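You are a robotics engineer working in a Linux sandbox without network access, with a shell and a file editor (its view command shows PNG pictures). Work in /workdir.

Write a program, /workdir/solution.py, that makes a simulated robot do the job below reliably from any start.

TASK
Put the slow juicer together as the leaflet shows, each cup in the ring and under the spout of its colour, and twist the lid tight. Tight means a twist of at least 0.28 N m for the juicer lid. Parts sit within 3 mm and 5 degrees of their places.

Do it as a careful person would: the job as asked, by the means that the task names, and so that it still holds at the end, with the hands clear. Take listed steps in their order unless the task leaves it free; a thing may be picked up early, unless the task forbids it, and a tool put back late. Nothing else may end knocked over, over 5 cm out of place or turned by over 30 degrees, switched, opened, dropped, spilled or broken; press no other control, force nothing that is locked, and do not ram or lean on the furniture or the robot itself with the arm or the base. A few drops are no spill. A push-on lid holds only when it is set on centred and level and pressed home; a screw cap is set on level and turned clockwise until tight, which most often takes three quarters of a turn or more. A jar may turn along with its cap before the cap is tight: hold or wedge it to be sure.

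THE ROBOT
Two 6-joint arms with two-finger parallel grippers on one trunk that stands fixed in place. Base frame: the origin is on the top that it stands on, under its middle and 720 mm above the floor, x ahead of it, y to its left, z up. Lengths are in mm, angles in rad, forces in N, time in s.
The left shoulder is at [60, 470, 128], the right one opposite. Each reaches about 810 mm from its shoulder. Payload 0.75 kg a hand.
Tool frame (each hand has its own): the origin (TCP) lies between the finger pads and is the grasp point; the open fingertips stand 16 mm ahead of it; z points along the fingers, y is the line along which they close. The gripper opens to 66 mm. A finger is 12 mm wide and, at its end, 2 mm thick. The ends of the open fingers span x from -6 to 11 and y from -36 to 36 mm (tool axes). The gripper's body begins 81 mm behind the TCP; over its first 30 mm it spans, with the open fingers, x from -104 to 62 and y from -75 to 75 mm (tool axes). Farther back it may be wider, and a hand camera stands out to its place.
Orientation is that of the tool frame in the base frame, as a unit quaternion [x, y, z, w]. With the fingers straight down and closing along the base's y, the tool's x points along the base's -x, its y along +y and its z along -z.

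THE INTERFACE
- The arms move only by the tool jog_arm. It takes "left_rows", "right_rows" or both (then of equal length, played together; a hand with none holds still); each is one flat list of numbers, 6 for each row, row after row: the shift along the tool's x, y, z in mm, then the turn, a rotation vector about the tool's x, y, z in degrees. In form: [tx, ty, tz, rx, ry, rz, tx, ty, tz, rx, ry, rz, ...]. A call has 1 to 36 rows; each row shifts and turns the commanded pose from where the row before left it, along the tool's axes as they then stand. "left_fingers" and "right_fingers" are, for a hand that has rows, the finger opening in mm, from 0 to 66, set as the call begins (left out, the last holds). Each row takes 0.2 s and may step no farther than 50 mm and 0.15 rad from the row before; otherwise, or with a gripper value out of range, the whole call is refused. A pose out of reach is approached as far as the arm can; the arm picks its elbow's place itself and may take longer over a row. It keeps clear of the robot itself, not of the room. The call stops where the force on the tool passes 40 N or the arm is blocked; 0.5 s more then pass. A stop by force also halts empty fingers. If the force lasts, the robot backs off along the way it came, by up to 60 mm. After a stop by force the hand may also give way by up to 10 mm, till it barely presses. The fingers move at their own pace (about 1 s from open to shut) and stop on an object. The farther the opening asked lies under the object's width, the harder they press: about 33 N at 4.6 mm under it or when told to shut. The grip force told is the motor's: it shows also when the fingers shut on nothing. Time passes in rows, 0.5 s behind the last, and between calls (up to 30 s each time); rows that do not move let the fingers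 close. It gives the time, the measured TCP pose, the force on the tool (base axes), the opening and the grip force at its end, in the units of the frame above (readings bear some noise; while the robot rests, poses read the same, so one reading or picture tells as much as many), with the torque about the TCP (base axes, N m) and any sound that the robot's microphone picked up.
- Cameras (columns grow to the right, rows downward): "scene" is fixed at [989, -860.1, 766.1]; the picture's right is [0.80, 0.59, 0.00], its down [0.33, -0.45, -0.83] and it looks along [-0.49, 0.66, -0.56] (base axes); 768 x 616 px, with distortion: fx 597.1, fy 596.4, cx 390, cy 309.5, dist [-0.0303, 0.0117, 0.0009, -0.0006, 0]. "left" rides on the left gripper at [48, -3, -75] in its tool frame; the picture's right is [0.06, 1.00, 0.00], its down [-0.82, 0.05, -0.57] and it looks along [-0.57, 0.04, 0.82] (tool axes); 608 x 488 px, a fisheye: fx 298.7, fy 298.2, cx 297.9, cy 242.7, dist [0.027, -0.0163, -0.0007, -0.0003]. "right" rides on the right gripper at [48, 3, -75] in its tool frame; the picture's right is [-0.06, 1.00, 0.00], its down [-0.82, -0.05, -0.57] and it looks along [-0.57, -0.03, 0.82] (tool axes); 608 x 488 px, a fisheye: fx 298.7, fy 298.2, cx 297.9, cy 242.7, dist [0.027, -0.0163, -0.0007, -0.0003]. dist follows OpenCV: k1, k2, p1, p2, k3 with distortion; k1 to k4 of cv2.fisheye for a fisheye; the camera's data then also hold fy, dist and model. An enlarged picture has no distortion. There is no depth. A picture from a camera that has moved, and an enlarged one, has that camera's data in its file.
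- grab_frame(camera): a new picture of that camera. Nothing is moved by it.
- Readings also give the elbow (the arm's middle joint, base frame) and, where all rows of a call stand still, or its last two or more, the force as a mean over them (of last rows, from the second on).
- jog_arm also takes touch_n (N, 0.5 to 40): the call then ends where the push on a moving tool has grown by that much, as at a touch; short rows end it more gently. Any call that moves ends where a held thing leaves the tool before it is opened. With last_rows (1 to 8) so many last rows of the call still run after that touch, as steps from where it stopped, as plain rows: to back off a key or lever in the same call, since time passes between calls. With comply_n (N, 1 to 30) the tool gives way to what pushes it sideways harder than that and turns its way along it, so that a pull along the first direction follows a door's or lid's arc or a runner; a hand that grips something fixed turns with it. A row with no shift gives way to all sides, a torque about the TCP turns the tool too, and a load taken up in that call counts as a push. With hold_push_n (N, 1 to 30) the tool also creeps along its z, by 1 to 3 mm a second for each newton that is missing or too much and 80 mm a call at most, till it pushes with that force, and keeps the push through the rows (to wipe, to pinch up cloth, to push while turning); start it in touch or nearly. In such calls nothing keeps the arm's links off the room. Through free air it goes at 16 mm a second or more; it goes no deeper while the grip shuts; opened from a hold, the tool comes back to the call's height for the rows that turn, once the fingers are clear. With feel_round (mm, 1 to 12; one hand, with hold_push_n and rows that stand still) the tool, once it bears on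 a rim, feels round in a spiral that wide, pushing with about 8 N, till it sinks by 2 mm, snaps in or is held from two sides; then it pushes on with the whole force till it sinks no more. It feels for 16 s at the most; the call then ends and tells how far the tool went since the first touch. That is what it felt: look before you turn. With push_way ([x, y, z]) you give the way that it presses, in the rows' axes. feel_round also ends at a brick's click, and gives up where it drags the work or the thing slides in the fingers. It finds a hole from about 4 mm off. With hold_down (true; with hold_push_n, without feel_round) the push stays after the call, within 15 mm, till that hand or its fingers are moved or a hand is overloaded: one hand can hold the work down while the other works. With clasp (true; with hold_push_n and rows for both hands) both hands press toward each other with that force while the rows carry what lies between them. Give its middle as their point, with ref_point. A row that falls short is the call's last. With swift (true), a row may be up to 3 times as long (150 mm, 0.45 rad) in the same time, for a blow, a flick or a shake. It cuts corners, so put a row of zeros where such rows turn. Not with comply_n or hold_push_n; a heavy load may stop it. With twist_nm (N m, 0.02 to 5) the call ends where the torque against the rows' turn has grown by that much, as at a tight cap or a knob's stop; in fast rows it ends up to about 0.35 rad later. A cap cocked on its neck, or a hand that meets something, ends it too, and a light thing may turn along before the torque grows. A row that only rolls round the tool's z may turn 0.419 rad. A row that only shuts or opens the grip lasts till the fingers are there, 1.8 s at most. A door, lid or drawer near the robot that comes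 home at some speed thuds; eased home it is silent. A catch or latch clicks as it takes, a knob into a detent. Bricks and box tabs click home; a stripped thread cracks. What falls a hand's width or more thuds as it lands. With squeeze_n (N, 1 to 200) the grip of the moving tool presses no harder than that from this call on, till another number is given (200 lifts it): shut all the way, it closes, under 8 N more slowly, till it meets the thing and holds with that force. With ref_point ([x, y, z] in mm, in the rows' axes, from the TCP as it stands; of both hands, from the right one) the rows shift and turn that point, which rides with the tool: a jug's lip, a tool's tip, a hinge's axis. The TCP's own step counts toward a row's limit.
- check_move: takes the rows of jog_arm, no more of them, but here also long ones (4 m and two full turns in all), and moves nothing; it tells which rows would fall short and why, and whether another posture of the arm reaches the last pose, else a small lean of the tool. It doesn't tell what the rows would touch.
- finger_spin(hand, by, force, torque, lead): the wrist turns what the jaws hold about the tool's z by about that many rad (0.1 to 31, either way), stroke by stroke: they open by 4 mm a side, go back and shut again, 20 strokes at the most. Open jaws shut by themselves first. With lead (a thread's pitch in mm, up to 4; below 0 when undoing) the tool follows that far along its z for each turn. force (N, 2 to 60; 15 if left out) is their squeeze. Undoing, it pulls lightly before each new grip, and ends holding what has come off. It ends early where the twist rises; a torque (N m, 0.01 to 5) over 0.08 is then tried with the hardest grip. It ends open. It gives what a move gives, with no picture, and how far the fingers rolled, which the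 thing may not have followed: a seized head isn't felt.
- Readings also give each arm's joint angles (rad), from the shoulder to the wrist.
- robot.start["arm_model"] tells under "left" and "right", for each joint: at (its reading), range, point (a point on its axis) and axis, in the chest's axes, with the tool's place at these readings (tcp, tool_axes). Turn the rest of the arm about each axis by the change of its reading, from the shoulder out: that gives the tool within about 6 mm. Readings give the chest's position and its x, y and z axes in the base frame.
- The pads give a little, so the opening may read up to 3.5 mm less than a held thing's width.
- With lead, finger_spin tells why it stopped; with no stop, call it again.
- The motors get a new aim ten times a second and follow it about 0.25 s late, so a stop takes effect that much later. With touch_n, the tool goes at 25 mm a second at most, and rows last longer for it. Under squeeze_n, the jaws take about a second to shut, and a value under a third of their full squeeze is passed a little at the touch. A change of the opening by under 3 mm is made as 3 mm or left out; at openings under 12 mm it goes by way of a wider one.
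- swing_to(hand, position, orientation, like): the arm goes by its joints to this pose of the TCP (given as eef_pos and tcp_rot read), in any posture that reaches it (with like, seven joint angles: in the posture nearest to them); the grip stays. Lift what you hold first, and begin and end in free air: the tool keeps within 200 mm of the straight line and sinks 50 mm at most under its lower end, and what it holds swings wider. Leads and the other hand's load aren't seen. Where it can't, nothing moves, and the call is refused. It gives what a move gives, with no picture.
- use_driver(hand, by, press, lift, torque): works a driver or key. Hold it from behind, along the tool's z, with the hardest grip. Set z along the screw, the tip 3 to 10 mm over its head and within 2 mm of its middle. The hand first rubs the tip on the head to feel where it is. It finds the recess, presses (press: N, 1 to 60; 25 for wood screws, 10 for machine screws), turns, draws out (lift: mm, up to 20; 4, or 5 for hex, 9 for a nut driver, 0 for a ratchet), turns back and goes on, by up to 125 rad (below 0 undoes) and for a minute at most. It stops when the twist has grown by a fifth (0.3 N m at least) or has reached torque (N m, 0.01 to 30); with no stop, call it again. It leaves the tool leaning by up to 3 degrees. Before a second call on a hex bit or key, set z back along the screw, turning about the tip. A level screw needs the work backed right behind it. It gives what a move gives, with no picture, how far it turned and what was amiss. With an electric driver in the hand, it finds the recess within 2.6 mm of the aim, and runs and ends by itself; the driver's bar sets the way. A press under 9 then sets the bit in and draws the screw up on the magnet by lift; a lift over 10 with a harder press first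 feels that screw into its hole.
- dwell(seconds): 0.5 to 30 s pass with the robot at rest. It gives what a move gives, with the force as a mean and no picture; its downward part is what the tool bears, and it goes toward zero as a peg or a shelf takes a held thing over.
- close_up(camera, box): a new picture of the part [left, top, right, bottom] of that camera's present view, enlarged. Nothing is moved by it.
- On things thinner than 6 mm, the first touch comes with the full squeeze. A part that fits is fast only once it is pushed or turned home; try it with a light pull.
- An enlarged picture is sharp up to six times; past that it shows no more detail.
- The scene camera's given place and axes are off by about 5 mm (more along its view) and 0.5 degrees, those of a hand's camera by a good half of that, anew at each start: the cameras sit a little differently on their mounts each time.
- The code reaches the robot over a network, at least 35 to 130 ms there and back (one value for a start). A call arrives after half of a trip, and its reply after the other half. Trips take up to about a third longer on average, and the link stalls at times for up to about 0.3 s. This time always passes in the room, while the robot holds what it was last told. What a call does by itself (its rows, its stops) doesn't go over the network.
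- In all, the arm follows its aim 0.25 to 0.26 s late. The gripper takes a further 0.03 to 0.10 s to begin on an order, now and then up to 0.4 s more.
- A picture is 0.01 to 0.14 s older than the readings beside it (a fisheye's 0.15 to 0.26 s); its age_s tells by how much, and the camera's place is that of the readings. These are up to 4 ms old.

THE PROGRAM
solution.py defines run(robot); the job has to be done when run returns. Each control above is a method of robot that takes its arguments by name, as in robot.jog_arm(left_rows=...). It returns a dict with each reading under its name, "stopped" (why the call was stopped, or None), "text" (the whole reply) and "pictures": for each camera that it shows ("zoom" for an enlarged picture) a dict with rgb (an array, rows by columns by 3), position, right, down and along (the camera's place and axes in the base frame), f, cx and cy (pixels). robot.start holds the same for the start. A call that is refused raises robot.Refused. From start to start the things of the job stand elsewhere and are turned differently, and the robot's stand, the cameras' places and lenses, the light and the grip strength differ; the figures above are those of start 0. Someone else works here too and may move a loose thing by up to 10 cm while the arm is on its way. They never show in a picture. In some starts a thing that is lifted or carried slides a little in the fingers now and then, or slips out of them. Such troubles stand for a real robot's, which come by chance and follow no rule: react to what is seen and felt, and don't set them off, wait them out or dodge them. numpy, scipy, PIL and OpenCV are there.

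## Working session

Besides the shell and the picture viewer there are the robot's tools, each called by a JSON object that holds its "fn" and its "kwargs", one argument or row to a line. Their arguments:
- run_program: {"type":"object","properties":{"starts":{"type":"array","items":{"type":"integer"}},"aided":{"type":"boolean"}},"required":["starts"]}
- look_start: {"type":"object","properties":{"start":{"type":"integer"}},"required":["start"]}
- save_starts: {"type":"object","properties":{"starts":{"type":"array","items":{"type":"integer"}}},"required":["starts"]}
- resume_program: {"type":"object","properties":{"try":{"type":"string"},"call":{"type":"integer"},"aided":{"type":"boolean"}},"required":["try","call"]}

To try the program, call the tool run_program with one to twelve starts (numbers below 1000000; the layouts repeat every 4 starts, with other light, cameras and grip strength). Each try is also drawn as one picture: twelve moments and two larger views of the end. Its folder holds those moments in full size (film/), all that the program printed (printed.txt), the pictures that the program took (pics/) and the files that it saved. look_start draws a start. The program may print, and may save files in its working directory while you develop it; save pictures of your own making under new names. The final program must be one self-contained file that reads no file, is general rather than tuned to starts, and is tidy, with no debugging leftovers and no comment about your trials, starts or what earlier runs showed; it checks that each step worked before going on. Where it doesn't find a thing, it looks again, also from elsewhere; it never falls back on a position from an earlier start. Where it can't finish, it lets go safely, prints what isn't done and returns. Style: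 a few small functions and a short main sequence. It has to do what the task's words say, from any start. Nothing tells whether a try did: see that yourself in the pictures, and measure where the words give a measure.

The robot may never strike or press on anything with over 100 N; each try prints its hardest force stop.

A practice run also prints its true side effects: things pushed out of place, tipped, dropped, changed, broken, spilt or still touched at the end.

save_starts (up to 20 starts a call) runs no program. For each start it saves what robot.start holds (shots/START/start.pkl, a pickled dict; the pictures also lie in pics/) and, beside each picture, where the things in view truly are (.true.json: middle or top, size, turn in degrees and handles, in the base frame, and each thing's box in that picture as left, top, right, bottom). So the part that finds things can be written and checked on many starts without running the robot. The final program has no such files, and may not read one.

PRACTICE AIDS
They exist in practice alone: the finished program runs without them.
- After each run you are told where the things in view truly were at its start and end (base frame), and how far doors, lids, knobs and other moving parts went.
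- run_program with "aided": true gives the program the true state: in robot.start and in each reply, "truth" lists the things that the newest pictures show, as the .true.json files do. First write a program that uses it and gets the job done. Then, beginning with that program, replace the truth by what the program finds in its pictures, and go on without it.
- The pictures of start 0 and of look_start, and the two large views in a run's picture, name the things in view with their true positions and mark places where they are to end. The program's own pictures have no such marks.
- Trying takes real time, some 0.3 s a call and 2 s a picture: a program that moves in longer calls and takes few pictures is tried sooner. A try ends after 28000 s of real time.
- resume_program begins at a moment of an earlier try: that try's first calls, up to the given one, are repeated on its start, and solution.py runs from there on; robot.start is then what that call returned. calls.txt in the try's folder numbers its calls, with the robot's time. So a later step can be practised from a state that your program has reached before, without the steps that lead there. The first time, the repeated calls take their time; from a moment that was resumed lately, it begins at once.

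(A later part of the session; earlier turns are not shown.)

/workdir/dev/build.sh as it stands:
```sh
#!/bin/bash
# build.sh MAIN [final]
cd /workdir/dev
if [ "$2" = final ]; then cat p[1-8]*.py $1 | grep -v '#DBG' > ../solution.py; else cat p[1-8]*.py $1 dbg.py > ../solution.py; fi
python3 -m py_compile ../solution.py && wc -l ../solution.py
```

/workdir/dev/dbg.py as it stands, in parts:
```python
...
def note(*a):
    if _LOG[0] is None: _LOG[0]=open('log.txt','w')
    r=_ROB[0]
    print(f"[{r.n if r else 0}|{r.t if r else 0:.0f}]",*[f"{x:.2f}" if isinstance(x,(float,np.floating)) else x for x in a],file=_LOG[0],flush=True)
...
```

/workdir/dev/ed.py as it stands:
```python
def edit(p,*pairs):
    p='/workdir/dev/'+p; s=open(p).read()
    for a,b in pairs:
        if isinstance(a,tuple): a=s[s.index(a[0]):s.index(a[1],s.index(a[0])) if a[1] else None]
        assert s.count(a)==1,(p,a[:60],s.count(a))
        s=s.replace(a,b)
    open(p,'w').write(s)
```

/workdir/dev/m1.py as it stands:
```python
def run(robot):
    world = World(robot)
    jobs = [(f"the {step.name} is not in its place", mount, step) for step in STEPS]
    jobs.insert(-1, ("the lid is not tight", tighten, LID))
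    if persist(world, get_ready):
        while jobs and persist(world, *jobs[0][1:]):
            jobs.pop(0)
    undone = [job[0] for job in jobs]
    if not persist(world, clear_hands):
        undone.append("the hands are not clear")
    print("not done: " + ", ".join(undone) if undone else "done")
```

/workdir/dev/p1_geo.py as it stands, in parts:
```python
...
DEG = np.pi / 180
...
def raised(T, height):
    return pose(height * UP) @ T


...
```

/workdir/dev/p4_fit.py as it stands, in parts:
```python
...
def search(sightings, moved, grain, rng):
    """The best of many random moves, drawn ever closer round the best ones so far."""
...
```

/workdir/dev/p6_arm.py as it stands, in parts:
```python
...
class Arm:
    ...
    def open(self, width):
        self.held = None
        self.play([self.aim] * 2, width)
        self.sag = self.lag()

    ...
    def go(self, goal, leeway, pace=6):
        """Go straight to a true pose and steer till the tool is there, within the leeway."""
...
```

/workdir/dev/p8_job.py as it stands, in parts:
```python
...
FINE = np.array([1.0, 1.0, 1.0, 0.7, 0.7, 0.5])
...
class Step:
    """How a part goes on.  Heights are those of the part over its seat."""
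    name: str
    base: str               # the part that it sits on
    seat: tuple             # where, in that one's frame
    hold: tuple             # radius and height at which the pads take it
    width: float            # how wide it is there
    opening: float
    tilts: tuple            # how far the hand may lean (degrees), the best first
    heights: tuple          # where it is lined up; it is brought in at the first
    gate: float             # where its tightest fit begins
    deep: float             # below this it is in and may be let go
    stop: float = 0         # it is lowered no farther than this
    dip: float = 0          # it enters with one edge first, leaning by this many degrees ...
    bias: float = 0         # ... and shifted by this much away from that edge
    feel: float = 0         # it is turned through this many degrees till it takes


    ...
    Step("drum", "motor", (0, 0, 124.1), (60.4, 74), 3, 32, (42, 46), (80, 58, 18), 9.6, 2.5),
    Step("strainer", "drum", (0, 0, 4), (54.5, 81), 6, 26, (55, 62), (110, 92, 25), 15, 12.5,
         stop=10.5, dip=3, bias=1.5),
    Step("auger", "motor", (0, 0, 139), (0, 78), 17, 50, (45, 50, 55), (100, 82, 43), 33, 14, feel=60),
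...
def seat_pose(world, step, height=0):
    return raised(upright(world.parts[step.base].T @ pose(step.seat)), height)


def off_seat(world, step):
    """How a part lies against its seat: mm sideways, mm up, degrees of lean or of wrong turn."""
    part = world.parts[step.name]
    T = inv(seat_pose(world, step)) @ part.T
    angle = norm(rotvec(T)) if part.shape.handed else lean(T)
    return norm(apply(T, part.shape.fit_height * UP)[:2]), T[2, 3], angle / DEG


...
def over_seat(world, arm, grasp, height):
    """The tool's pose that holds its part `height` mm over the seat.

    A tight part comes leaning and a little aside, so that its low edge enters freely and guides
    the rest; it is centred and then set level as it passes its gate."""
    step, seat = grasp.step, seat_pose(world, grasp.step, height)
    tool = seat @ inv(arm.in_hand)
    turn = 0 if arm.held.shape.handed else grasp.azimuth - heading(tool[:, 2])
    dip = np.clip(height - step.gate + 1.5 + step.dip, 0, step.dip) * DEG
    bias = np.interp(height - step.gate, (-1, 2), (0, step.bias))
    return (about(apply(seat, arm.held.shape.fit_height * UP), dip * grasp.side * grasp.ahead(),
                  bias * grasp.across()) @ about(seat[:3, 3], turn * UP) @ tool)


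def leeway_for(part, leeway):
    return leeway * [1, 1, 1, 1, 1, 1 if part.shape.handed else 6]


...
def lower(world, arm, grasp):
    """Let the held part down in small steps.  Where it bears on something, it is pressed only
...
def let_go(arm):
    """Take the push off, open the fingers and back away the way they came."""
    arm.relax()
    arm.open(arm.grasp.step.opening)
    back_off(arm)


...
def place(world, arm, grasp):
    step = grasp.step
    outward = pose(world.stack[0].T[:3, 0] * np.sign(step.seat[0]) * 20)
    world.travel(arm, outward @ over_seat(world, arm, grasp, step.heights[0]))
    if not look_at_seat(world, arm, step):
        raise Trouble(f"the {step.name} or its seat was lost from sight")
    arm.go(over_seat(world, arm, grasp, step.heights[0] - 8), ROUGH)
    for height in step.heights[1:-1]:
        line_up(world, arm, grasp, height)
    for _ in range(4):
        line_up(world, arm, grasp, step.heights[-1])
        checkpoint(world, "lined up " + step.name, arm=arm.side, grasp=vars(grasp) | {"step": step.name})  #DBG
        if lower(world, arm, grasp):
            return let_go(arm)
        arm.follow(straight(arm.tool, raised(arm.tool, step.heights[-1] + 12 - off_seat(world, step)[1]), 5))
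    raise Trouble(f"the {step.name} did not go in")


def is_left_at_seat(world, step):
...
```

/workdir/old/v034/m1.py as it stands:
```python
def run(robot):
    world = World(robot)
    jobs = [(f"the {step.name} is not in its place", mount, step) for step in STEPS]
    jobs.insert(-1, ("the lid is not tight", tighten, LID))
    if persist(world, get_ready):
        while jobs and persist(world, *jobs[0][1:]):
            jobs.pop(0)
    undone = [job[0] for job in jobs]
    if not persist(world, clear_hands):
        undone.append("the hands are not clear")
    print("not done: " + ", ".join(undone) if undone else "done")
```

```bash
cd /workdir && for r in "034_start40 225 300" "034_start42 222 250"; do set -- $r; echo == $1; awk -F'[][|]' -v a=$2 -v b=$3 '$2>=a && $2<=b' runs/$1/log.txt | grep -v "steer\|arrived\|travel" | sed 's/  */ /g; s/\[ /[/g; s/|[0-9]*\] /] /' | awk '{k=$1; if(k!=p || $2!="look") print; p=k}' | sed -E 's/(s:[0-9-]+)[^ ]*(\|[lr]:[0-9-]+)[^ ]* .*est/\1\2 est/' | awk '/lower/{printf "%s ",$3; l=1; next} l{print ""; l=0} {print}' | cut -c1-140; done
```

```text
== 034_start40
[231] look strainer 73.9 s:91|l:82 est [0.6 2.3 151. 2.8] TRUE [0. 2. 149. 3.]
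[231] OFF strainer [1.3 23.3 2.8] [3.1 2.9]
[231] CHECKPOINT lined up strainer 231
23.27 23.51 21.63 18.72 16.31 14.09 11.20 12.86 12.34 11.97 
[243] look strainer 68.9 s:89|l:82 est [0.1 1. 138.9 0.7] TRUE [0. 1. 139. 1.]
[243] OFF strainer [0.9 11.1 0.7] [1.3 0.5]
[249] look strainer 50.4 s:42|l:62 est [0.7 0.7 127.5 1. ] TRUE [1. 1. 138. 1.]
[249] OFF strainer [1.8 10.2 1.1] [2.6 0.3]
[249] TROUBLE the strainer does not sit in its place
[249] CHECKPOINT trouble 249
[254] look lid 23.0 l:59/71,78,64,81 [1. 0.4] est [-60.9 358.2 8. 0. ] TRUE [-63. 358. 8. 0.]
[255] look motor 27.3 r:73/83,80,71,66,59,74 [1.8 0.3] est [0. 0. 0. 0.] TRUE [0. 0. 0. 0.]
[255] CHECKPOINT strainer 255
[259] look drum 24.3 l:66/81,74,57,64,81 [3.9 0.7] est [-0.4 0.6 123.7 0.1] TRUE [-1. 1. 125. 0.]
[263] look drum 41.5 r:63/76,79,82,65,76,97,72 [2.9 0.6] est [-0.4 0.6 123.7 0.1] TRUE [-1. 1. 125. 0.]
[266] BADLOOK strainer 56.0 s:41|l:36 est [0.9 0.3 127.7 0.8] TRUE [1. 1. 138. 1.]
[266] OFF strainer [1.8 10.2 1.1] [2.7 0.3]
[266] PLAN strainer 0.97 left -31.11 -31.31 62.00 1
[272] look strainer 39.6 s:90|l:92 est [1.9 0.4 138.1 1.1] TRUE [1. 1. 138. 1.]
[274] look strainer 39.8 s:90|l:93 est [1.8 0.4 138. 1.1] TRUE [1. 1. 138. 1.]
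[279] look strainer 37.5 s:89|l:75 est [1.9 0.4 138.1 1.1] TRUE [1. 1. 138. 1.]
[279] grasp miss [1.6 -0.5 -1.3 -0.8 -0. 0.1]
[280] width 9.70
[283] BADLOOK strainer 11.2 s:45|l:46 est [0.7 -3. 155. 2.3] TRUE [-5. -6. 151. 6.]
[286] TROUBLE the strainer has slipped out of the fingers
[286] CHECKPOINT trouble 286
[295] look lid 22.6 l:59/76,77,65,70 [2.1 1. ] est [-60.8 358.2 8. 0. ] TRUE [-63. 358. 8. 0.]
[296] look motor 16.4 r:69/57,72,50,66 [2. 0.5] est [0. 0. 0. 0.] TRUE [0. 0. 0. 0.]
[296] CHECKPOINT strainer 296
[300] look drum 11.4 l:55/58,23,53,64,81 [4.2 0.9] est [-0.4 0.7 123.7 0.1] TRUE [0. 0. 125. 0.]
== 034_start42
[222] look strainer 71.0 s:96|l:90 est [4.1 0.5 238.9 2.7] TRUE [4. 0. 236. 3.]
[222] OFF strainer [1.6 111. 2.7] [4.2 1.7]
[228] look strainer 65.7 s:90|l:88 est [3.2 1.2 154.1 3.3] TRUE [3. 1. 151. 3.]
[228] OFF strainer [0.9 26.2 3.3] [3.8 2.6]
[228] CHECKPOINT lined up strainer 228
26.21 19.53 16.13 13.92 13.77 10.05 
[236] look strainer 61.0 s:90|l:90 est [1.7 1.4 138.7 1.3] TRUE [2. 1. 138. 1.]
[236] OFF strainer [1.3 10.9 1.3] [1.2 2.4]
[242] BADLOOK strainer 38.6 s:38|l:55 est [1.3 -0.2 127.7 1.1] TRUE [3. 1. 138. 1.]
[242] OFF strainer [1.5 10.4 0.9] [1.9 1.7]
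[242] TROUBLE the strainer does not sit in its place
[242] CHECKPOINT trouble 242
[247] look lid 29.6 l:78/83,78,76,62,81 [0.9 0.3] est [-102.2 392.1 8. 0. ] TRUE [-105. 390. 8. 0.]
[248] look motor 23.5 r:82/92,90,79 [6. 0.6] est [0. 0. 0. 0.] TRUE [0. 0. 0. 0.]
[248] CHECKPOINT strainer 248
```

```bash
cd /workdir && cat > dev/a_str.py <<'E'
import glob,re,numpy as np,sys
rows=[]
for d in sorted(glob.glob('/workdir/runs/0[2-9][0-9]_start*')):
    if d.split('/')[-1][:3]<sys.argv[1]: continue
    try: L=open(d+'/log.txt').read().split('\n')
    except: continue
    on=False; offs=[]
    for l in L:
        if 'PLAN strainer' in l: p=l.split('PLAN strainer')[1].split(); az=np.radians(float(p[3])); side=int(p[5])
        if 'lined up strainer' in l: on=True; offs=[]
        elif 'CHECKPOINT' in l:
            if on and len(offs)>1:
                a,b=offs[-2:]; ac=side*np.array([-np.sin(az),np.cos(az)]); ah=np.array([np.cos(az),np.sin(az)])
                print(d.split('/')[-1].replace('_start',':'),'h %.1f tilt %.1f across %.1f ahead %.1f'%(a[1],a[2],a[3:5]@ac,a[3:5]@ah),'PERCH' if b[1]>3 else '',len(offs)-1)
            on=False
        elif on and ' OFF ' in l: offs.append(np.array([float(x) for x in re.findall(r'-?\d+\.?\d*',l.split('OFF')[1])]))
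E
python3 dev/a_str.py 021 | sort -k7 -n
```

```text
027:27 h 11.5 tilt 0.5 across -1.9 ahead -0.7  1
021:7 h 11.0 tilt 0.8 across -1.6 ahead 0.9  1
022:22 h 10.4 tilt 0.6 across -1.6 ahead -0.9  1
028:28 h 9.5 tilt 0.5 across -1.1 ahead -0.6  1
022:24 h 10.1 tilt 0.5 across -0.9 ahead 0.6  1
025:24 h 10.6 tilt 0.4 across -0.6 ahead -0.1  1
028:27 h 9.7 tilt 0.4 across -0.6 ahead -0.6  1
027:29 h 11.5 tilt 0.3 across -0.5 ahead 0.7  1
028:34 h 9.3 tilt 0.1 across -0.5 ahead 0.0  1
021:2 h 10.0 tilt 1.3 across -0.3 ahead 0.4  2
027:32 h 6.3 tilt 1.1 across -0.3 ahead -0.1  1
034:39 h 7.5 tilt 1.4 across -0.3 ahead -1.7  1
027:31 h 9.0 tilt 1.7 across -0.2 ahead -1.7  1
034:43 h 9.6 tilt 1.1 across -0.2 ahead -2.0  1
034:46 h 8.7 tilt 0.8 across -0.2 ahead -0.8  1
028:33 h 8.8 tilt 1.4 across -0.1 ahead -1.1  1
034:42 h 8.3 tilt 2.0 across 0.1 ahead -3.7  2
034:44 h 12.1 tilt 0.7 across 0.3 ahead -0.7  1
027:28 h 9.4 tilt 0.8 across 0.4 ahead 0.2  1
021:12 h 9.4 tilt 1.0 across 0.6 ahead -0.2  1
022:25 h 10.9 tilt 0.6 across 0.6 ahead -0.1  1
021:21 h 12.4 tilt 0.2 across 0.7 ahead 0.5  1
022:23 h 9.7 tilt 0.9 across 0.7 ahead -0.7  1
028:35 h 8.5 tilt 1.0 across 0.7 ahead 0.4  1
028:29 h 9.4 tilt 0.8 across 1.0 ahead -0.5  1
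034:45 h 9.7 tilt 0.8 across 1.2 ahead 1.1  1
022:12 h 7.5 tilt 0.7 across 1.3 ahead -0.5  1
027:30 h 10.0 tilt 0.8 across 1.4 ahead -1.5  1
034:40 h 11.1 tilt 0.7 across 1.4 ahead 0.2 PERCH 1
021:11 h 12.2 tilt 0.9 across 1.5 ahead -0.1  2
034:47 h 8.9 tilt 1.6 across 1.6 ahead -1.9  1
034:41 h 11.5 tilt 1.8 across 1.7 ahead -0.3  2
034:36 h 8.6 tilt 1.9 across 1.8 ahead 0.8  1
022:11 h 10.4 tilt 1.7 across 2.3 ahead 0.0  1
034:42 h 10.9 tilt 1.3 across 2.3 ahead -1.4 PERCH 1
034:38 h 12.1 tilt 1.5 across 2.6 ahead 2.1  2
034:37 h 10.8 tilt 2.0 across 3.1 ahead -1.8  1
```

```bash
cd /workdir && python3 - <<'E'
import glob,re,collections
W=collections.defaultdict(list)
for d in sorted(glob.glob('runs/0[2-9][0-9]_start*')):
    if d[5:8]<'021': continue
    name=None
    try: L=open(d+'/log.txt').read().split('\n')
    except: continue
    for l in L:
        m=re.search(r'PLAN (\D+) \d',l)
        if m: name=m[1]
        if 'CHECKPOINT twist' in l: name='twist'
        m=re.search(r'\] width (\S+)',l)
        if m and name: W[name].append(float(m[1]))
for k,v in W.items(): v=sorted(v); print(k,len(v),v[:3],v[len(v)//2],v[-5:])
E
```

```text
juice cup 49 [52.4, 52.5, 53.2] 54.2 [54.7, 54.7, 54.8, 54.9, 55.0]
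pulp cup 40 [52.2, 52.2, 52.2] 53.2 [54.6, 54.7, 54.7, 54.7, 55.0]
drum 47 [2.5, 2.7, 2.7] 3.5 [4.8, 4.8, 5.0, 5.1, 5.1]
strainer 48 [0.0, 0.0, 0.0] 5.3 [6.5, 6.5, 6.5, 8.5, 9.7]
auger 52 [13.8, 14.0, 16.2] 17.0 [17.3, 17.3, 17.3, 17.3, 17.3]
lid 41 [47.0, 47.0, 47.1] 47.4 [47.7, 47.7, 47.8, 47.8, 47.8]
twist 94 [47.0, 47.0, 47.1] 47.6 [48.3, 48.3, 48.3, 48.5, 48.5]
pusher 38 [28.2, 28.8, 29.2] 30.0 [30.4, 30.4, 30.4, 30.4, 30.4]
```

```bash
cd /workdir && python3 - <<'E'
exec(open('dev/ed.py').read())
edit('p8_job.py',
('''    feel: float = 0 ''','''    swing: float = 0        # it is let go leaning the other way by this, as it swings in the opening fingers
    feel: float = 0 '''),
('''(54.5, 81), 6, 26, (55, 62), (110, 92, 25), 15, 12.5,
         stop=10.5, dip=3, bias=1.5),''','''(54.5, 81), 5, 26, (55, 62), (110, 92, 25), 15, 12.5,
         stop=10.5, dip=3, bias=1.5, swing=0.7),'''),
("+ step.dip, 0, step.dip) * DEG","+ step.dip, -step.swing, step.dip) * DEG"),
('''        if lower(world, arm, grasp):
            return let_go(arm)
''','''        if lower(world, arm, grasp):
            if step.swing:
                arm.go(raised(over_seat(world, arm, grasp, 0), off_seat(world, step)[1]), leeway_for(arm.held, FINE))
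                note("  OFF", step.name, np.array(off_seat(world, step)), (arm.held.T - seat_pose(world, step))[:2, 3])  #DBG
            return let_go(arm)
'''))
E
dev/build.sh m1.py
```

```text
1700 ../solution.py
```

{"fn": "run_program", "kwargs": {
  "starts": [48,49,50,51,52,53,54,55,56,57,58,59],
  "aided": true
}}

```text
start 48: the program ran to its end; ended at 816 s after 576 calls; force stops 0; side effects: none; picture: runs/035_start48/film.png
truly, at the start (base frame, mm): juicer motor middle [470.0, -50.0, 87.0], turned 89.0 degrees; juice cup middle [537.0, -410.0, 56.0], turned 90.0 degrees; pulp cup middle [548.0, 354.0, 56.0], turned 99.0 degrees; juicer drum middle [399.0, -340.0, 51.0], turned 90.0 degrees; juicer strainer middle [561.0, 214.0, 46.0], turned 99.0 degrees; juicer auger middle [537.0, -280.0, 51.0], turned 90.0 degrees; juicer pusher middle [416.0, 168.0, 50.0], turned 99.0 degrees; juicer lid middle [407.0, 308.0, 51.0], turned 99.0 degrees; juicer leaflet middle [187.0, -25.0, 133.0], turned 95.0 degrees; grey draining board middle [477.0, 264.0, 4.0], turned 99.0 degrees; white draining board middle [459.0, -340.0, 4.0], turned 90.0 degrees
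truly, at the end (base frame, mm): juicer motor middle [470.0, -50.0, 87.0], turned 89.0 degrees; juice cup middle [467.0, -157.0, 60.0], turned 151.0 degrees; pulp cup middle [472.0, 57.0, 60.0], turned 49.0 degrees; juicer drum middle [469.0, -49.0, 168.0], turned 88.0 degrees; juicer strainer middle [470.0, -50.0, 167.0], turned 60.0 degrees; juicer auger middle [470.0, -50.0, 182.0], turned 89.0 degrees; juicer pusher middle [468.0, -49.0, 273.0], turned 121.0 degrees; juicer lid middle [469.0, -49.0, 241.0], turned 6.0 degrees; white draining board middle [459.0, -340.0, 4.0], turned 90.0 degrees; grey draining board middle [477.0, 264.0, 4.0], turned 99.0 degrees
trouble: stopped in row 7 (right hand): the held thing left the tool; the commanded pose is now the measured one
done

start 49: the program ran to its end; ended at 647 s after 494 calls; force stops 0; side effects: none; picture: runs/035_start49/film.png
truly, at the start (base frame, mm): juicer motor middle [469.0, -45.0, 87.0], turned 86.0 degrees; juice cup middle [572.0, -418.0, 56.0], turned 97.0 degrees; pulp cup middle [537.0, 378.0, 56.0], turned 90.0 degrees; juicer drum middle [426.0, -366.0, 51.0], turned 97.0 degrees; juicer strainer middle [528.0, 238.0, 46.0], turned 90.0 degrees; juicer auger middle [556.0, -289.0, 51.0], turned 97.0 degrees; juicer pusher middle [378.0, 214.0, 50.0], turned 90.0 degrees; juicer lid middle [391.0, 354.0, 51.0], turned 90.0 degrees; grey draining board middle [453.0, 300.0, 4.0], turned 90.0 degrees; white draining board middle [486.0, -358.0, 4.0], turned 97.0 degrees; juicer leaflet middle [173.0, -33.0, 133.0], turned 92.0 degrees
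truly, at the end (base frame, mm): juicer motor middle [469.0, -45.0, 87.0], turned 86.0 degrees; juice cup middle [461.0, -153.0, 60.0], turned 159.0 degrees; pulp cup middle [477.0, 61.0, 60.0], turned 35.0 degrees; juicer drum middle [469.0, -44.0, 168.0], turned 86.0 degrees; juicer strainer middle [469.0, -44.0, 167.0], turned 69.0 degrees; juicer auger middle [469.0, -45.0, 182.0], turned 86.0 degrees; juicer pusher middle [468.0, -44.0, 273.0], turned 114.0 degrees; juicer lid middle [469.0, -44.0, 241.0], turned -2.0 degrees; white draining board middle [486.0, -358.0, 4.0], turned 97.0 degrees; grey draining board middle [453.0, 300.0, 4.0], turned 90.0 degrees
trouble: stopped in row 7 (right hand): the held thing left the tool; the commanded pose is now the measured one
done

start 50: the program ran to its end; ended at 672 s after 499 calls; force stops 0; side effects: none; picture: runs/035_start50/film.png
truly, at the start (base frame, mm): juicer motor middle [500.0, -16.0, 87.0], turned 81.0 degrees; juice cup middle [556.0, -403.0, 56.0], turned 93.0 degrees; pulp cup middle [542.0, 398.0, 56.0], turned 90.0 degrees; juicer drum middle [415.0, -340.0, 51.0], turned 93.0 degrees; juicer strainer middle [532.0, 258.0, 46.0], turned 90.0 degrees; juicer auger middle [550.0, -273.0, 51.0], turned 93.0 degrees; juicer pusher middle [382.0, 234.0, 50.0], turned 90.0 degrees; juicer lid middle [395.0, 374.0, 51.0], turned 90.0 degrees; grey draining board middle [457.0, 320.0, 4.0], turned 90.0 degrees; white draining board middle [475.0, -337.0, 4.0], turned 93.0 degrees; juicer leaflet middle [164.0, -14.0, 133.0], turned 91.0 degrees
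truly, at the end (base frame, mm): juicer motor middle [500.0, -16.0, 87.0], turned 81.0 degrees; juice cup middle [483.0, -122.0, 60.0], turned 144.0 degrees; pulp cup middle [516.0, 90.0, 60.0], turned 30.0 degrees; juicer drum middle [499.0, -16.0, 168.0], turned 81.0 degrees; juicer strainer middle [498.0, -16.0, 167.0], turned 54.0 degrees; juicer auger middle [500.0, -16.0, 182.0], turned 80.0 degrees; juicer pusher middle [498.0, -15.0, 273.0], turned 118.0 degrees; juicer lid middle [499.0, -16.0, 241.0], turned 1.0 degrees; white draining board middle [475.0, -337.0, 4.0], turned 93.0 degrees; grey draining board middle [457.0, 320.0, 4.0], turned 90.0 degrees
done

start 51: the program ran to its end; ended at 636 s after 503 calls; force stops 0; side effects: none; picture: runs/035_start51/film.png
truly, at the start (base frame, mm): juicer motor middle [469.0, -45.0, 87.0], turned 88.0 degrees; juice cup middle [553.0, -410.0, 56.0], turned 90.0 degrees; pulp cup middle [561.0, 362.0, 56.0], turned 81.0 degrees; juicer drum middle [415.0, -340.0, 51.0], turned 90.0 degrees; juicer strainer middle [529.0, 226.0, 46.0], turned 81.0 degrees; juicer auger middle [553.0, -280.0, 51.0], turned 90.0 degrees; juicer pusher middle [378.0, 227.0, 50.0], turned 81.0 degrees; juicer lid middle [413.0, 363.0, 51.0], turned 81.0 degrees; grey draining board middle [465.0, 299.0, 4.0], turned 81.0 degrees; juicer leaflet middle [169.0, -58.0, 133.0], turned 86.0 degrees; white draining board middle [475.0, -340.0, 4.0], turned 90.0 degrees
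truly, at the end (base frame, mm): juicer motor middle [469.0, -45.0, 87.0], turned 88.0 degrees; juice cup middle [464.0, -154.0, 60.0], turned 146.0 degrees; pulp cup middle [475.0, 62.0, 60.0], turned 31.0 degrees; juicer drum middle [470.0, -45.0, 168.0], turned 87.0 degrees; juicer strainer middle [470.0, -46.0, 167.0], turned 75.0 degrees; juicer auger middle [470.0, -45.0, 182.0], turned 88.0 degrees; juicer pusher middle [469.0, -45.0, 273.0], turned 105.0 degrees; juicer lid middle [470.0, -45.0, 241.0], turned -18.0 degrees; white draining board middle [475.0, -340.0, 4.0], turned 90.0 degrees; grey draining board middle [465.0, 299.0, 4.0], turned 81.0 degrees
trouble: the pusher is not where it should be
done

start 52: the program ran to its end; ended at 669 s after 515 calls; force stops 0; side effects: none; picture: runs/035_start52/film.png
truly, at the start (base frame, mm): juicer motor middle [470.0, -50.0, 87.0], turned 89.0 degrees; juice cup middle [537.0, -410.0, 56.0], turned 90.0 degrees; pulp cup middle [548.0, 354.0, 56.0], turned 99.0 degrees; juicer drum middle [399.0, -340.0, 51.0], turned 90.0 degrees; juicer strainer middle [560.0, 215.0, 46.0], turned 99.0 degrees; juicer auger middle [537.0, -280.0, 51.0], turned 90.0 degrees; juicer pusher middle [416.0, 168.0, 50.0], turned 99.0 degrees; juicer lid middle [407.0, 308.0, 51.0], turned 99.0 degrees; juicer leaflet middle [187.0, -25.0, 133.0], turned 95.0 degrees; grey draining board middle [477.0, 264.0, 4.0], turned 99.0 degrees; white draining board middle [459.0, -340.0, 4.0], turned 90.0 degrees
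truly, at the end (base frame, mm): juicer motor middle [470.0, -50.0, 87.0], turned 89.0 degrees; juice cup middle [467.0, -158.0, 60.0], turned 148.0 degrees; pulp cup middle [470.0, 58.0, 60.0], turned 46.0 degrees; juicer drum middle [470.0, -49.0, 168.0], turned 88.0 degrees; juicer strainer middle [470.0, -49.0, 167.0], turned 81.0 degrees; juicer auger middle [470.0, -50.0, 182.0], turned 90.0 degrees; juicer pusher middle [469.0, -48.0, 273.0], turned 112.0 degrees; juicer lid middle [470.0, -49.0, 241.0], turned 1.0 degrees; white draining board middle [459.0, -340.0, 4.0], turned 90.0 degrees; grey draining board middle [477.0, 264.0, 4.0], turned 99.0 degrees
done

start 53: the program ran to its end; ended at 645 s after 490 calls; force stops 0; side effects: none; picture: runs/035_start53/film.png
truly, at the start (base frame, mm): juicer motor middle [469.0, -45.0, 87.0], turned 86.0 degrees; juice cup middle [572.0, -418.0, 56.0], turned 97.0 degrees; pulp cup middle [537.0, 378.0, 56.0], turned 90.0 degrees; juicer drum middle [426.0, -366.0, 51.0], turned 97.0 degrees; juicer strainer middle [528.0, 238.0, 46.0], turned 90.0 degrees; juicer auger middle [556.0, -289.0, 51.0], turned 97.0 degrees; juicer pusher middle [378.0, 214.0, 50.0], turned 90.0 degrees; juicer lid middle [390.0, 354.0, 51.0], turned 90.0 degrees; grey draining board middle [453.0, 300.0, 4.0], turned 90.0 degrees; juicer leaflet middle [173.0, -33.0, 133.0], turned 92.0 degrees; white draining board middle [486.0, -358.0, 4.0], turned 97.0 degrees
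truly, at the end (base frame, mm): juicer motor middle [469.0, -45.0, 87.0], turned 86.0 degrees; juice cup middle [461.0, -154.0, 60.0], turned 145.0 degrees; pulp cup middle [476.0, 61.0, 60.0], turned 39.0 degrees; juicer drum middle [468.0, -45.0, 168.0], turned 86.0 degrees; juicer strainer middle [467.0, -45.0, 167.0], turned 69.0 degrees; juicer auger middle [470.0, -45.0, 182.0], turned 86.0 degrees; juicer pusher middle [469.0, -45.0, 273.0], turned 114.0 degrees; juicer lid middle [468.0, -45.0, 241.0], turned -2.0 degrees; white draining board middle [486.0, -358.0, 4.0], turned 97.0 degrees; grey draining board middle [453.0, 300.0, 4.0], turned 90.0 degrees
trouble: stopped in row 7 (left hand): the held thing left the tool; the commanded pose is now the measured one
done

start 54: the program ran to its end; ended at 678 s after 515 calls; force stops 0; side effects: none; picture: runs/035_start54/film.png
truly, at the start (base frame, mm): juicer motor middle [500.0, -16.0, 87.0], turned 81.0 degrees; juice cup middle [556.0, -403.0, 56.0], turned 93.0 degrees; pulp cup middle [542.0, 398.0, 56.0], turned 90.0 degrees; juicer drum middle [415.0, -340.0, 51.0], turned 93.0 degrees; juicer strainer middle [532.0, 258.0, 46.0], turned 90.0 degrees; juicer auger middle [550.0, -273.0, 51.0], turned 93.0 degrees; juicer pusher middle [382.0, 234.0, 50.0], turned 90.0 degrees; juicer lid middle [395.0, 374.0, 51.0], turned 90.0 degrees; grey draining board middle [457.0, 320.0, 4.0], turned 90.0 degrees; juicer leaflet middle [164.0, -14.0, 133.0], turned 91.0 degrees; white draining board middle [475.0, -337.0, 4.0], turned 93.0 degrees
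truly, at the end (base frame, mm): juicer motor middle [500.0, -16.0, 87.0], turned 81.0 degrees; juice cup middle [482.0, -124.0, 60.0], turned 145.0 degrees; pulp cup middle [518.0, 89.0, 60.0], turned 31.0 degrees; juicer drum middle [499.0, -15.0, 168.0], turned 81.0 degrees; juicer strainer middle [500.0, -16.0, 167.0], turned 80.0 degrees; juicer auger middle [500.0, -16.0, 182.0], turned 81.0 degrees; juicer pusher middle [500.0, -16.0, 273.0], turned 117.0 degrees; juicer lid middle [499.0, -15.0, 241.0], turned 0.0 degrees; white draining board middle [475.0, -337.0, 4.0], turned 93.0 degrees; grey draining board middle [457.0, 320.0, 4.0], turned 90.0 degrees
done

start 55: the program ran to its end; ended at 627 s after 459 calls; force stops 0; side effects: none; picture: runs/035_start55/film.png
truly, at the start (base frame, mm): juicer motor middle [469.0, -45.0, 87.0], turned 88.0 degrees; juice cup middle [553.0, -410.0, 56.0], turned 90.0 degrees; pulp cup middle [561.0, 362.0, 56.0], turned 81.0 degrees; juicer drum middle [415.0, -340.0, 51.0], turned 90.0 degrees; juicer strainer middle [529.0, 226.0, 46.0], turned 81.0 degrees; juicer auger middle [553.0, -280.0, 51.0], turned 90.0 degrees; juicer pusher middle [378.0, 227.0, 50.0], turned 81.0 degrees; juicer lid middle [413.0, 363.0, 51.0], turned 81.0 degrees; grey draining board middle [465.0, 299.0, 4.0], turned 81.0 degrees; white draining board middle [475.0, -340.0, 4.0], turned 90.0 degrees; juicer leaflet middle [169.0, -57.0, 133.0], turned 86.0 degrees
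truly, at the end (base frame, mm): juicer motor middle [469.0, -45.0, 87.0], turned 88.0 degrees; juice cup middle [463.0, -153.0, 60.0], turned 148.0 degrees; pulp cup middle [475.0, 62.0, 60.0], turned 29.0 degrees; juicer drum middle [470.0, -44.0, 168.0], turned 88.0 degrees; juicer strainer middle [470.0, -43.0, 167.0], turned 89.0 degrees; juicer auger middle [470.0, -45.0, 182.0], turned 88.0 degrees; juicer pusher middle [470.0, -43.0, 273.0], turned 104.0 degrees; juicer lid middle [470.0, -44.0, 241.0], turned -12.0 degrees; white draining board middle [475.0, -340.0, 4.0], turned 90.0 degrees; grey draining board middle [465.0, 299.0, 4.0], turned 81.0 degrees
done

start 56: the program ran to its end; ended at 620 s after 492 calls; force stops 0; side effects: none; picture: runs/035_start56/film.png
truly, at the start (base frame, mm): juicer motor middle [470.0, -50.0, 87.0], turned 89.0 degrees; juice cup middle [537.0, -410.0, 56.0], turned 90.0 degrees; pulp cup middle [548.0, 354.0, 56.0], turned 99.0 degrees; juicer drum middle [399.0, -340.0, 51.0], turned 90.0 degrees; juicer strainer middle [561.0, 214.0, 46.0], turned 99.0 degrees; juicer auger middle [537.0, -280.0, 51.0], turned 90.0 degrees; juicer pusher middle [416.0, 168.0, 50.0], turned 99.0 degrees; juicer lid middle [407.0, 308.0, 51.0], turned 99.0 degrees; juicer leaflet middle [187.0, -25.0, 133.0], turned 95.0 degrees; grey draining board middle [477.0, 264.0, 4.0], turned 99.0 degrees; white draining board middle [459.0, -340.0, 4.0], turned 90.0 degrees
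truly, at the end (base frame, mm): juicer motor middle [470.0, -50.0, 87.0], turned 89.0 degrees; juice cup middle [468.0, -158.0, 61.0], turned 144.0 degrees; pulp cup middle [470.0, 58.0, 60.0], turned 46.0 degrees; juicer drum middle [469.0, -49.0, 168.0], turned 88.0 degrees; juicer strainer middle [469.0, -49.0, 167.0], turned 57.0 degrees; juicer auger middle [469.0, -50.0, 182.0], turned 89.0 degrees; juicer pusher middle [469.0, -49.0, 273.0], turned 113.0 degrees; juicer lid middle [469.0, -49.0, 241.0], turned 7.0 degrees; white draining board middle [459.0, -340.0, 4.0], turned 90.0 degrees; grey draining board middle [477.0, 264.0, 4.0], turned 99.0 degrees
done

start 57: the program ran to its end; ended at 434 s after 341 calls; force stops 0; side effects: none; picture: runs/035_start57/film.png
truly, at the start (base frame, mm): juicer motor middle [469.0, -45.0, 87.0], turned 86.0 degrees; juice cup middle [572.0, -418.0, 56.0], turned 97.0 degrees; pulp cup middle [537.0, 378.0, 56.0], turned 90.0 degrees; juicer drum middle [426.0, -366.0, 51.0], turned 97.0 degrees; juicer strainer middle [528.0, 238.0, 46.0], turned 90.0 degrees; juicer auger middle [556.0, -289.0, 51.0], turned 97.0 degrees; juicer pusher middle [378.0, 214.0, 50.0], turned 90.0 degrees; juicer lid middle [390.0, 354.0, 51.0], turned 90.0 degrees; grey draining board middle [453.0, 300.0, 4.0], turned 90.0 degrees; white draining board middle [486.0, -358.0, 4.0], turned 97.0 degrees
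truly, at the end (base frame, mm): juicer motor middle [469.0, -45.0, 87.0], turned 86.0 degrees; juice cup middle [463.0, -153.0, 60.0], turned 148.0 degrees; pulp cup middle [476.0, 61.0, 60.0], turned 38.0 degrees; juicer drum middle [573.0, -588.0, 43.0], turned 180.0 degrees; juicer strainer middle [528.0, 238.0, 46.0], turned 90.0 degrees; juicer auger middle [556.0, -289.0, 51.0], turned 97.0 degrees; juicer pusher middle [378.0, 214.0, 50.0], turned 90.0 degrees; juicer lid middle [390.0, 354.0, 51.0], turned 90.0 degrees; white draining board middle [486.0, -358.0, 4.0], turned 97.0 degrees; grey draining board middle [453.0, 300.0, 4.0], turned 90.0 degrees
trouble: stopped in row 13 (right hand): the held thing left the tool; the commanded pose is now the measured one
trouble: the right hand has no clear way
trouble: the right hand has no clear way
trouble: the right hand has no clear way
trouble: the right hand has no clear way
trouble: the right hand has no clear way
not done: the drum is not in its place, the strainer is not in its place, the auger is not in its place, the lid is not in its place, the lid is not tight, the pusher is not in its place

start 58: the program ran to its end; ended at 614 s after 472 calls; force stops 0; side effects: none; picture: runs/035_start58/film.png
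truly, at the start (base frame, mm): juicer motor middle [500.0, -16.0, 87.0], turned 81.0 degrees; juice cup middle [556.0, -403.0, 56.0], turned 93.0 degrees; pulp cup middle [542.0, 398.0, 56.0], turned 90.0 degrees; juicer drum middle [415.0, -340.0, 51.0], turned 93.0 degrees; juicer strainer middle [532.0, 258.0, 46.0], turned 90.0 degrees; juicer auger middle [550.0, -273.0, 51.0], turned 93.0 degrees; juicer pusher middle [382.0, 234.0, 50.0], turned 90.0 degrees; juicer lid middle [395.0, 374.0, 51.0], turned 90.0 degrees; grey draining board middle [457.0, 320.0, 4.0], turned 90.0 degrees; white draining board middle [475.0, -337.0, 4.0], turned 93.0 degrees; juicer leaflet middle [164.0, -14.0, 133.0], turned 91.0 degrees
truly, at the end (base frame, mm): juicer motor middle [500.0, -16.0, 87.0], turned 81.0 degrees; juice cup middle [481.0, -122.0, 60.0], turned -175.0 degrees; pulp cup middle [518.0, 89.0, 60.0], turned 50.0 degrees; juicer drum middle [499.0, -16.0, 168.0], turned 81.0 degrees; juicer strainer middle [499.0, -16.0, 167.0], turned 84.0 degrees; juicer auger middle [500.0, -16.0, 182.0], turned 81.0 degrees; juicer pusher middle [499.0, -16.0, 273.0], turned 116.0 degrees; juicer lid middle [499.0, -16.0, 241.0], turned 1.0 degrees; grey draining board middle [457.0, 320.0, 4.0], turned 90.0 degrees; white draining board middle [475.0, -337.0, 4.0], turned 93.0 degrees
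trouble: the juice cup is not where it should be
done

start 59: the program ran to its end; ended at 678 s after 511 calls; force stops 0; side effects: none; picture: runs/035_start59/film.png
truly, at the start (base frame, mm): juicer motor middle [469.0, -45.0, 87.0], turned 88.0 degrees; juice cup middle [553.0, -410.0, 56.0], turned 90.0 degrees; pulp cup middle [561.0, 362.0, 56.0], turned 81.0 degrees; juicer drum middle [415.0, -340.0, 51.0], turned 90.0 degrees; juicer strainer middle [529.0, 226.0, 46.0], turned 81.0 degrees; juicer auger middle [553.0, -280.0, 51.0], turned 90.0 degrees; juicer pusher middle [378.0, 227.0, 50.0], turned 81.0 degrees; juicer lid middle [413.0, 363.0, 51.0], turned 81.0 degrees; grey draining board middle [465.0, 299.0, 4.0], turned 81.0 degrees; white draining board middle [475.0, -340.0, 4.0], turned 90.0 degrees
truly, at the end (base frame, mm): juicer motor middle [469.0, -45.0, 87.0], turned 88.0 degrees; juice cup middle [465.0, -153.0, 60.0], turned 133.0 degrees; pulp cup middle [474.0, 62.0, 60.0], turned 29.0 degrees; juicer drum middle [471.0, -45.0, 168.0], turned 88.0 degrees; juicer strainer middle [471.0, -45.0, 167.0], turned 101.0 degrees; juicer auger middle [470.0, -45.0, 182.0], turned 88.0 degrees; juicer pusher middle [471.0, -44.0, 273.0], turned 109.0 degrees; juicer lid middle [471.0, -45.0, 241.0], turned -10.0 degrees; white draining board middle [475.0, -340.0, 4.0], turned 90.0 degrees; grey draining board middle [465.0, 299.0, 4.0], turned 81.0 degrees
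trouble: stopped in row 5 (left hand): the held thing left the tool; the commanded pose is now the measured one
done
```

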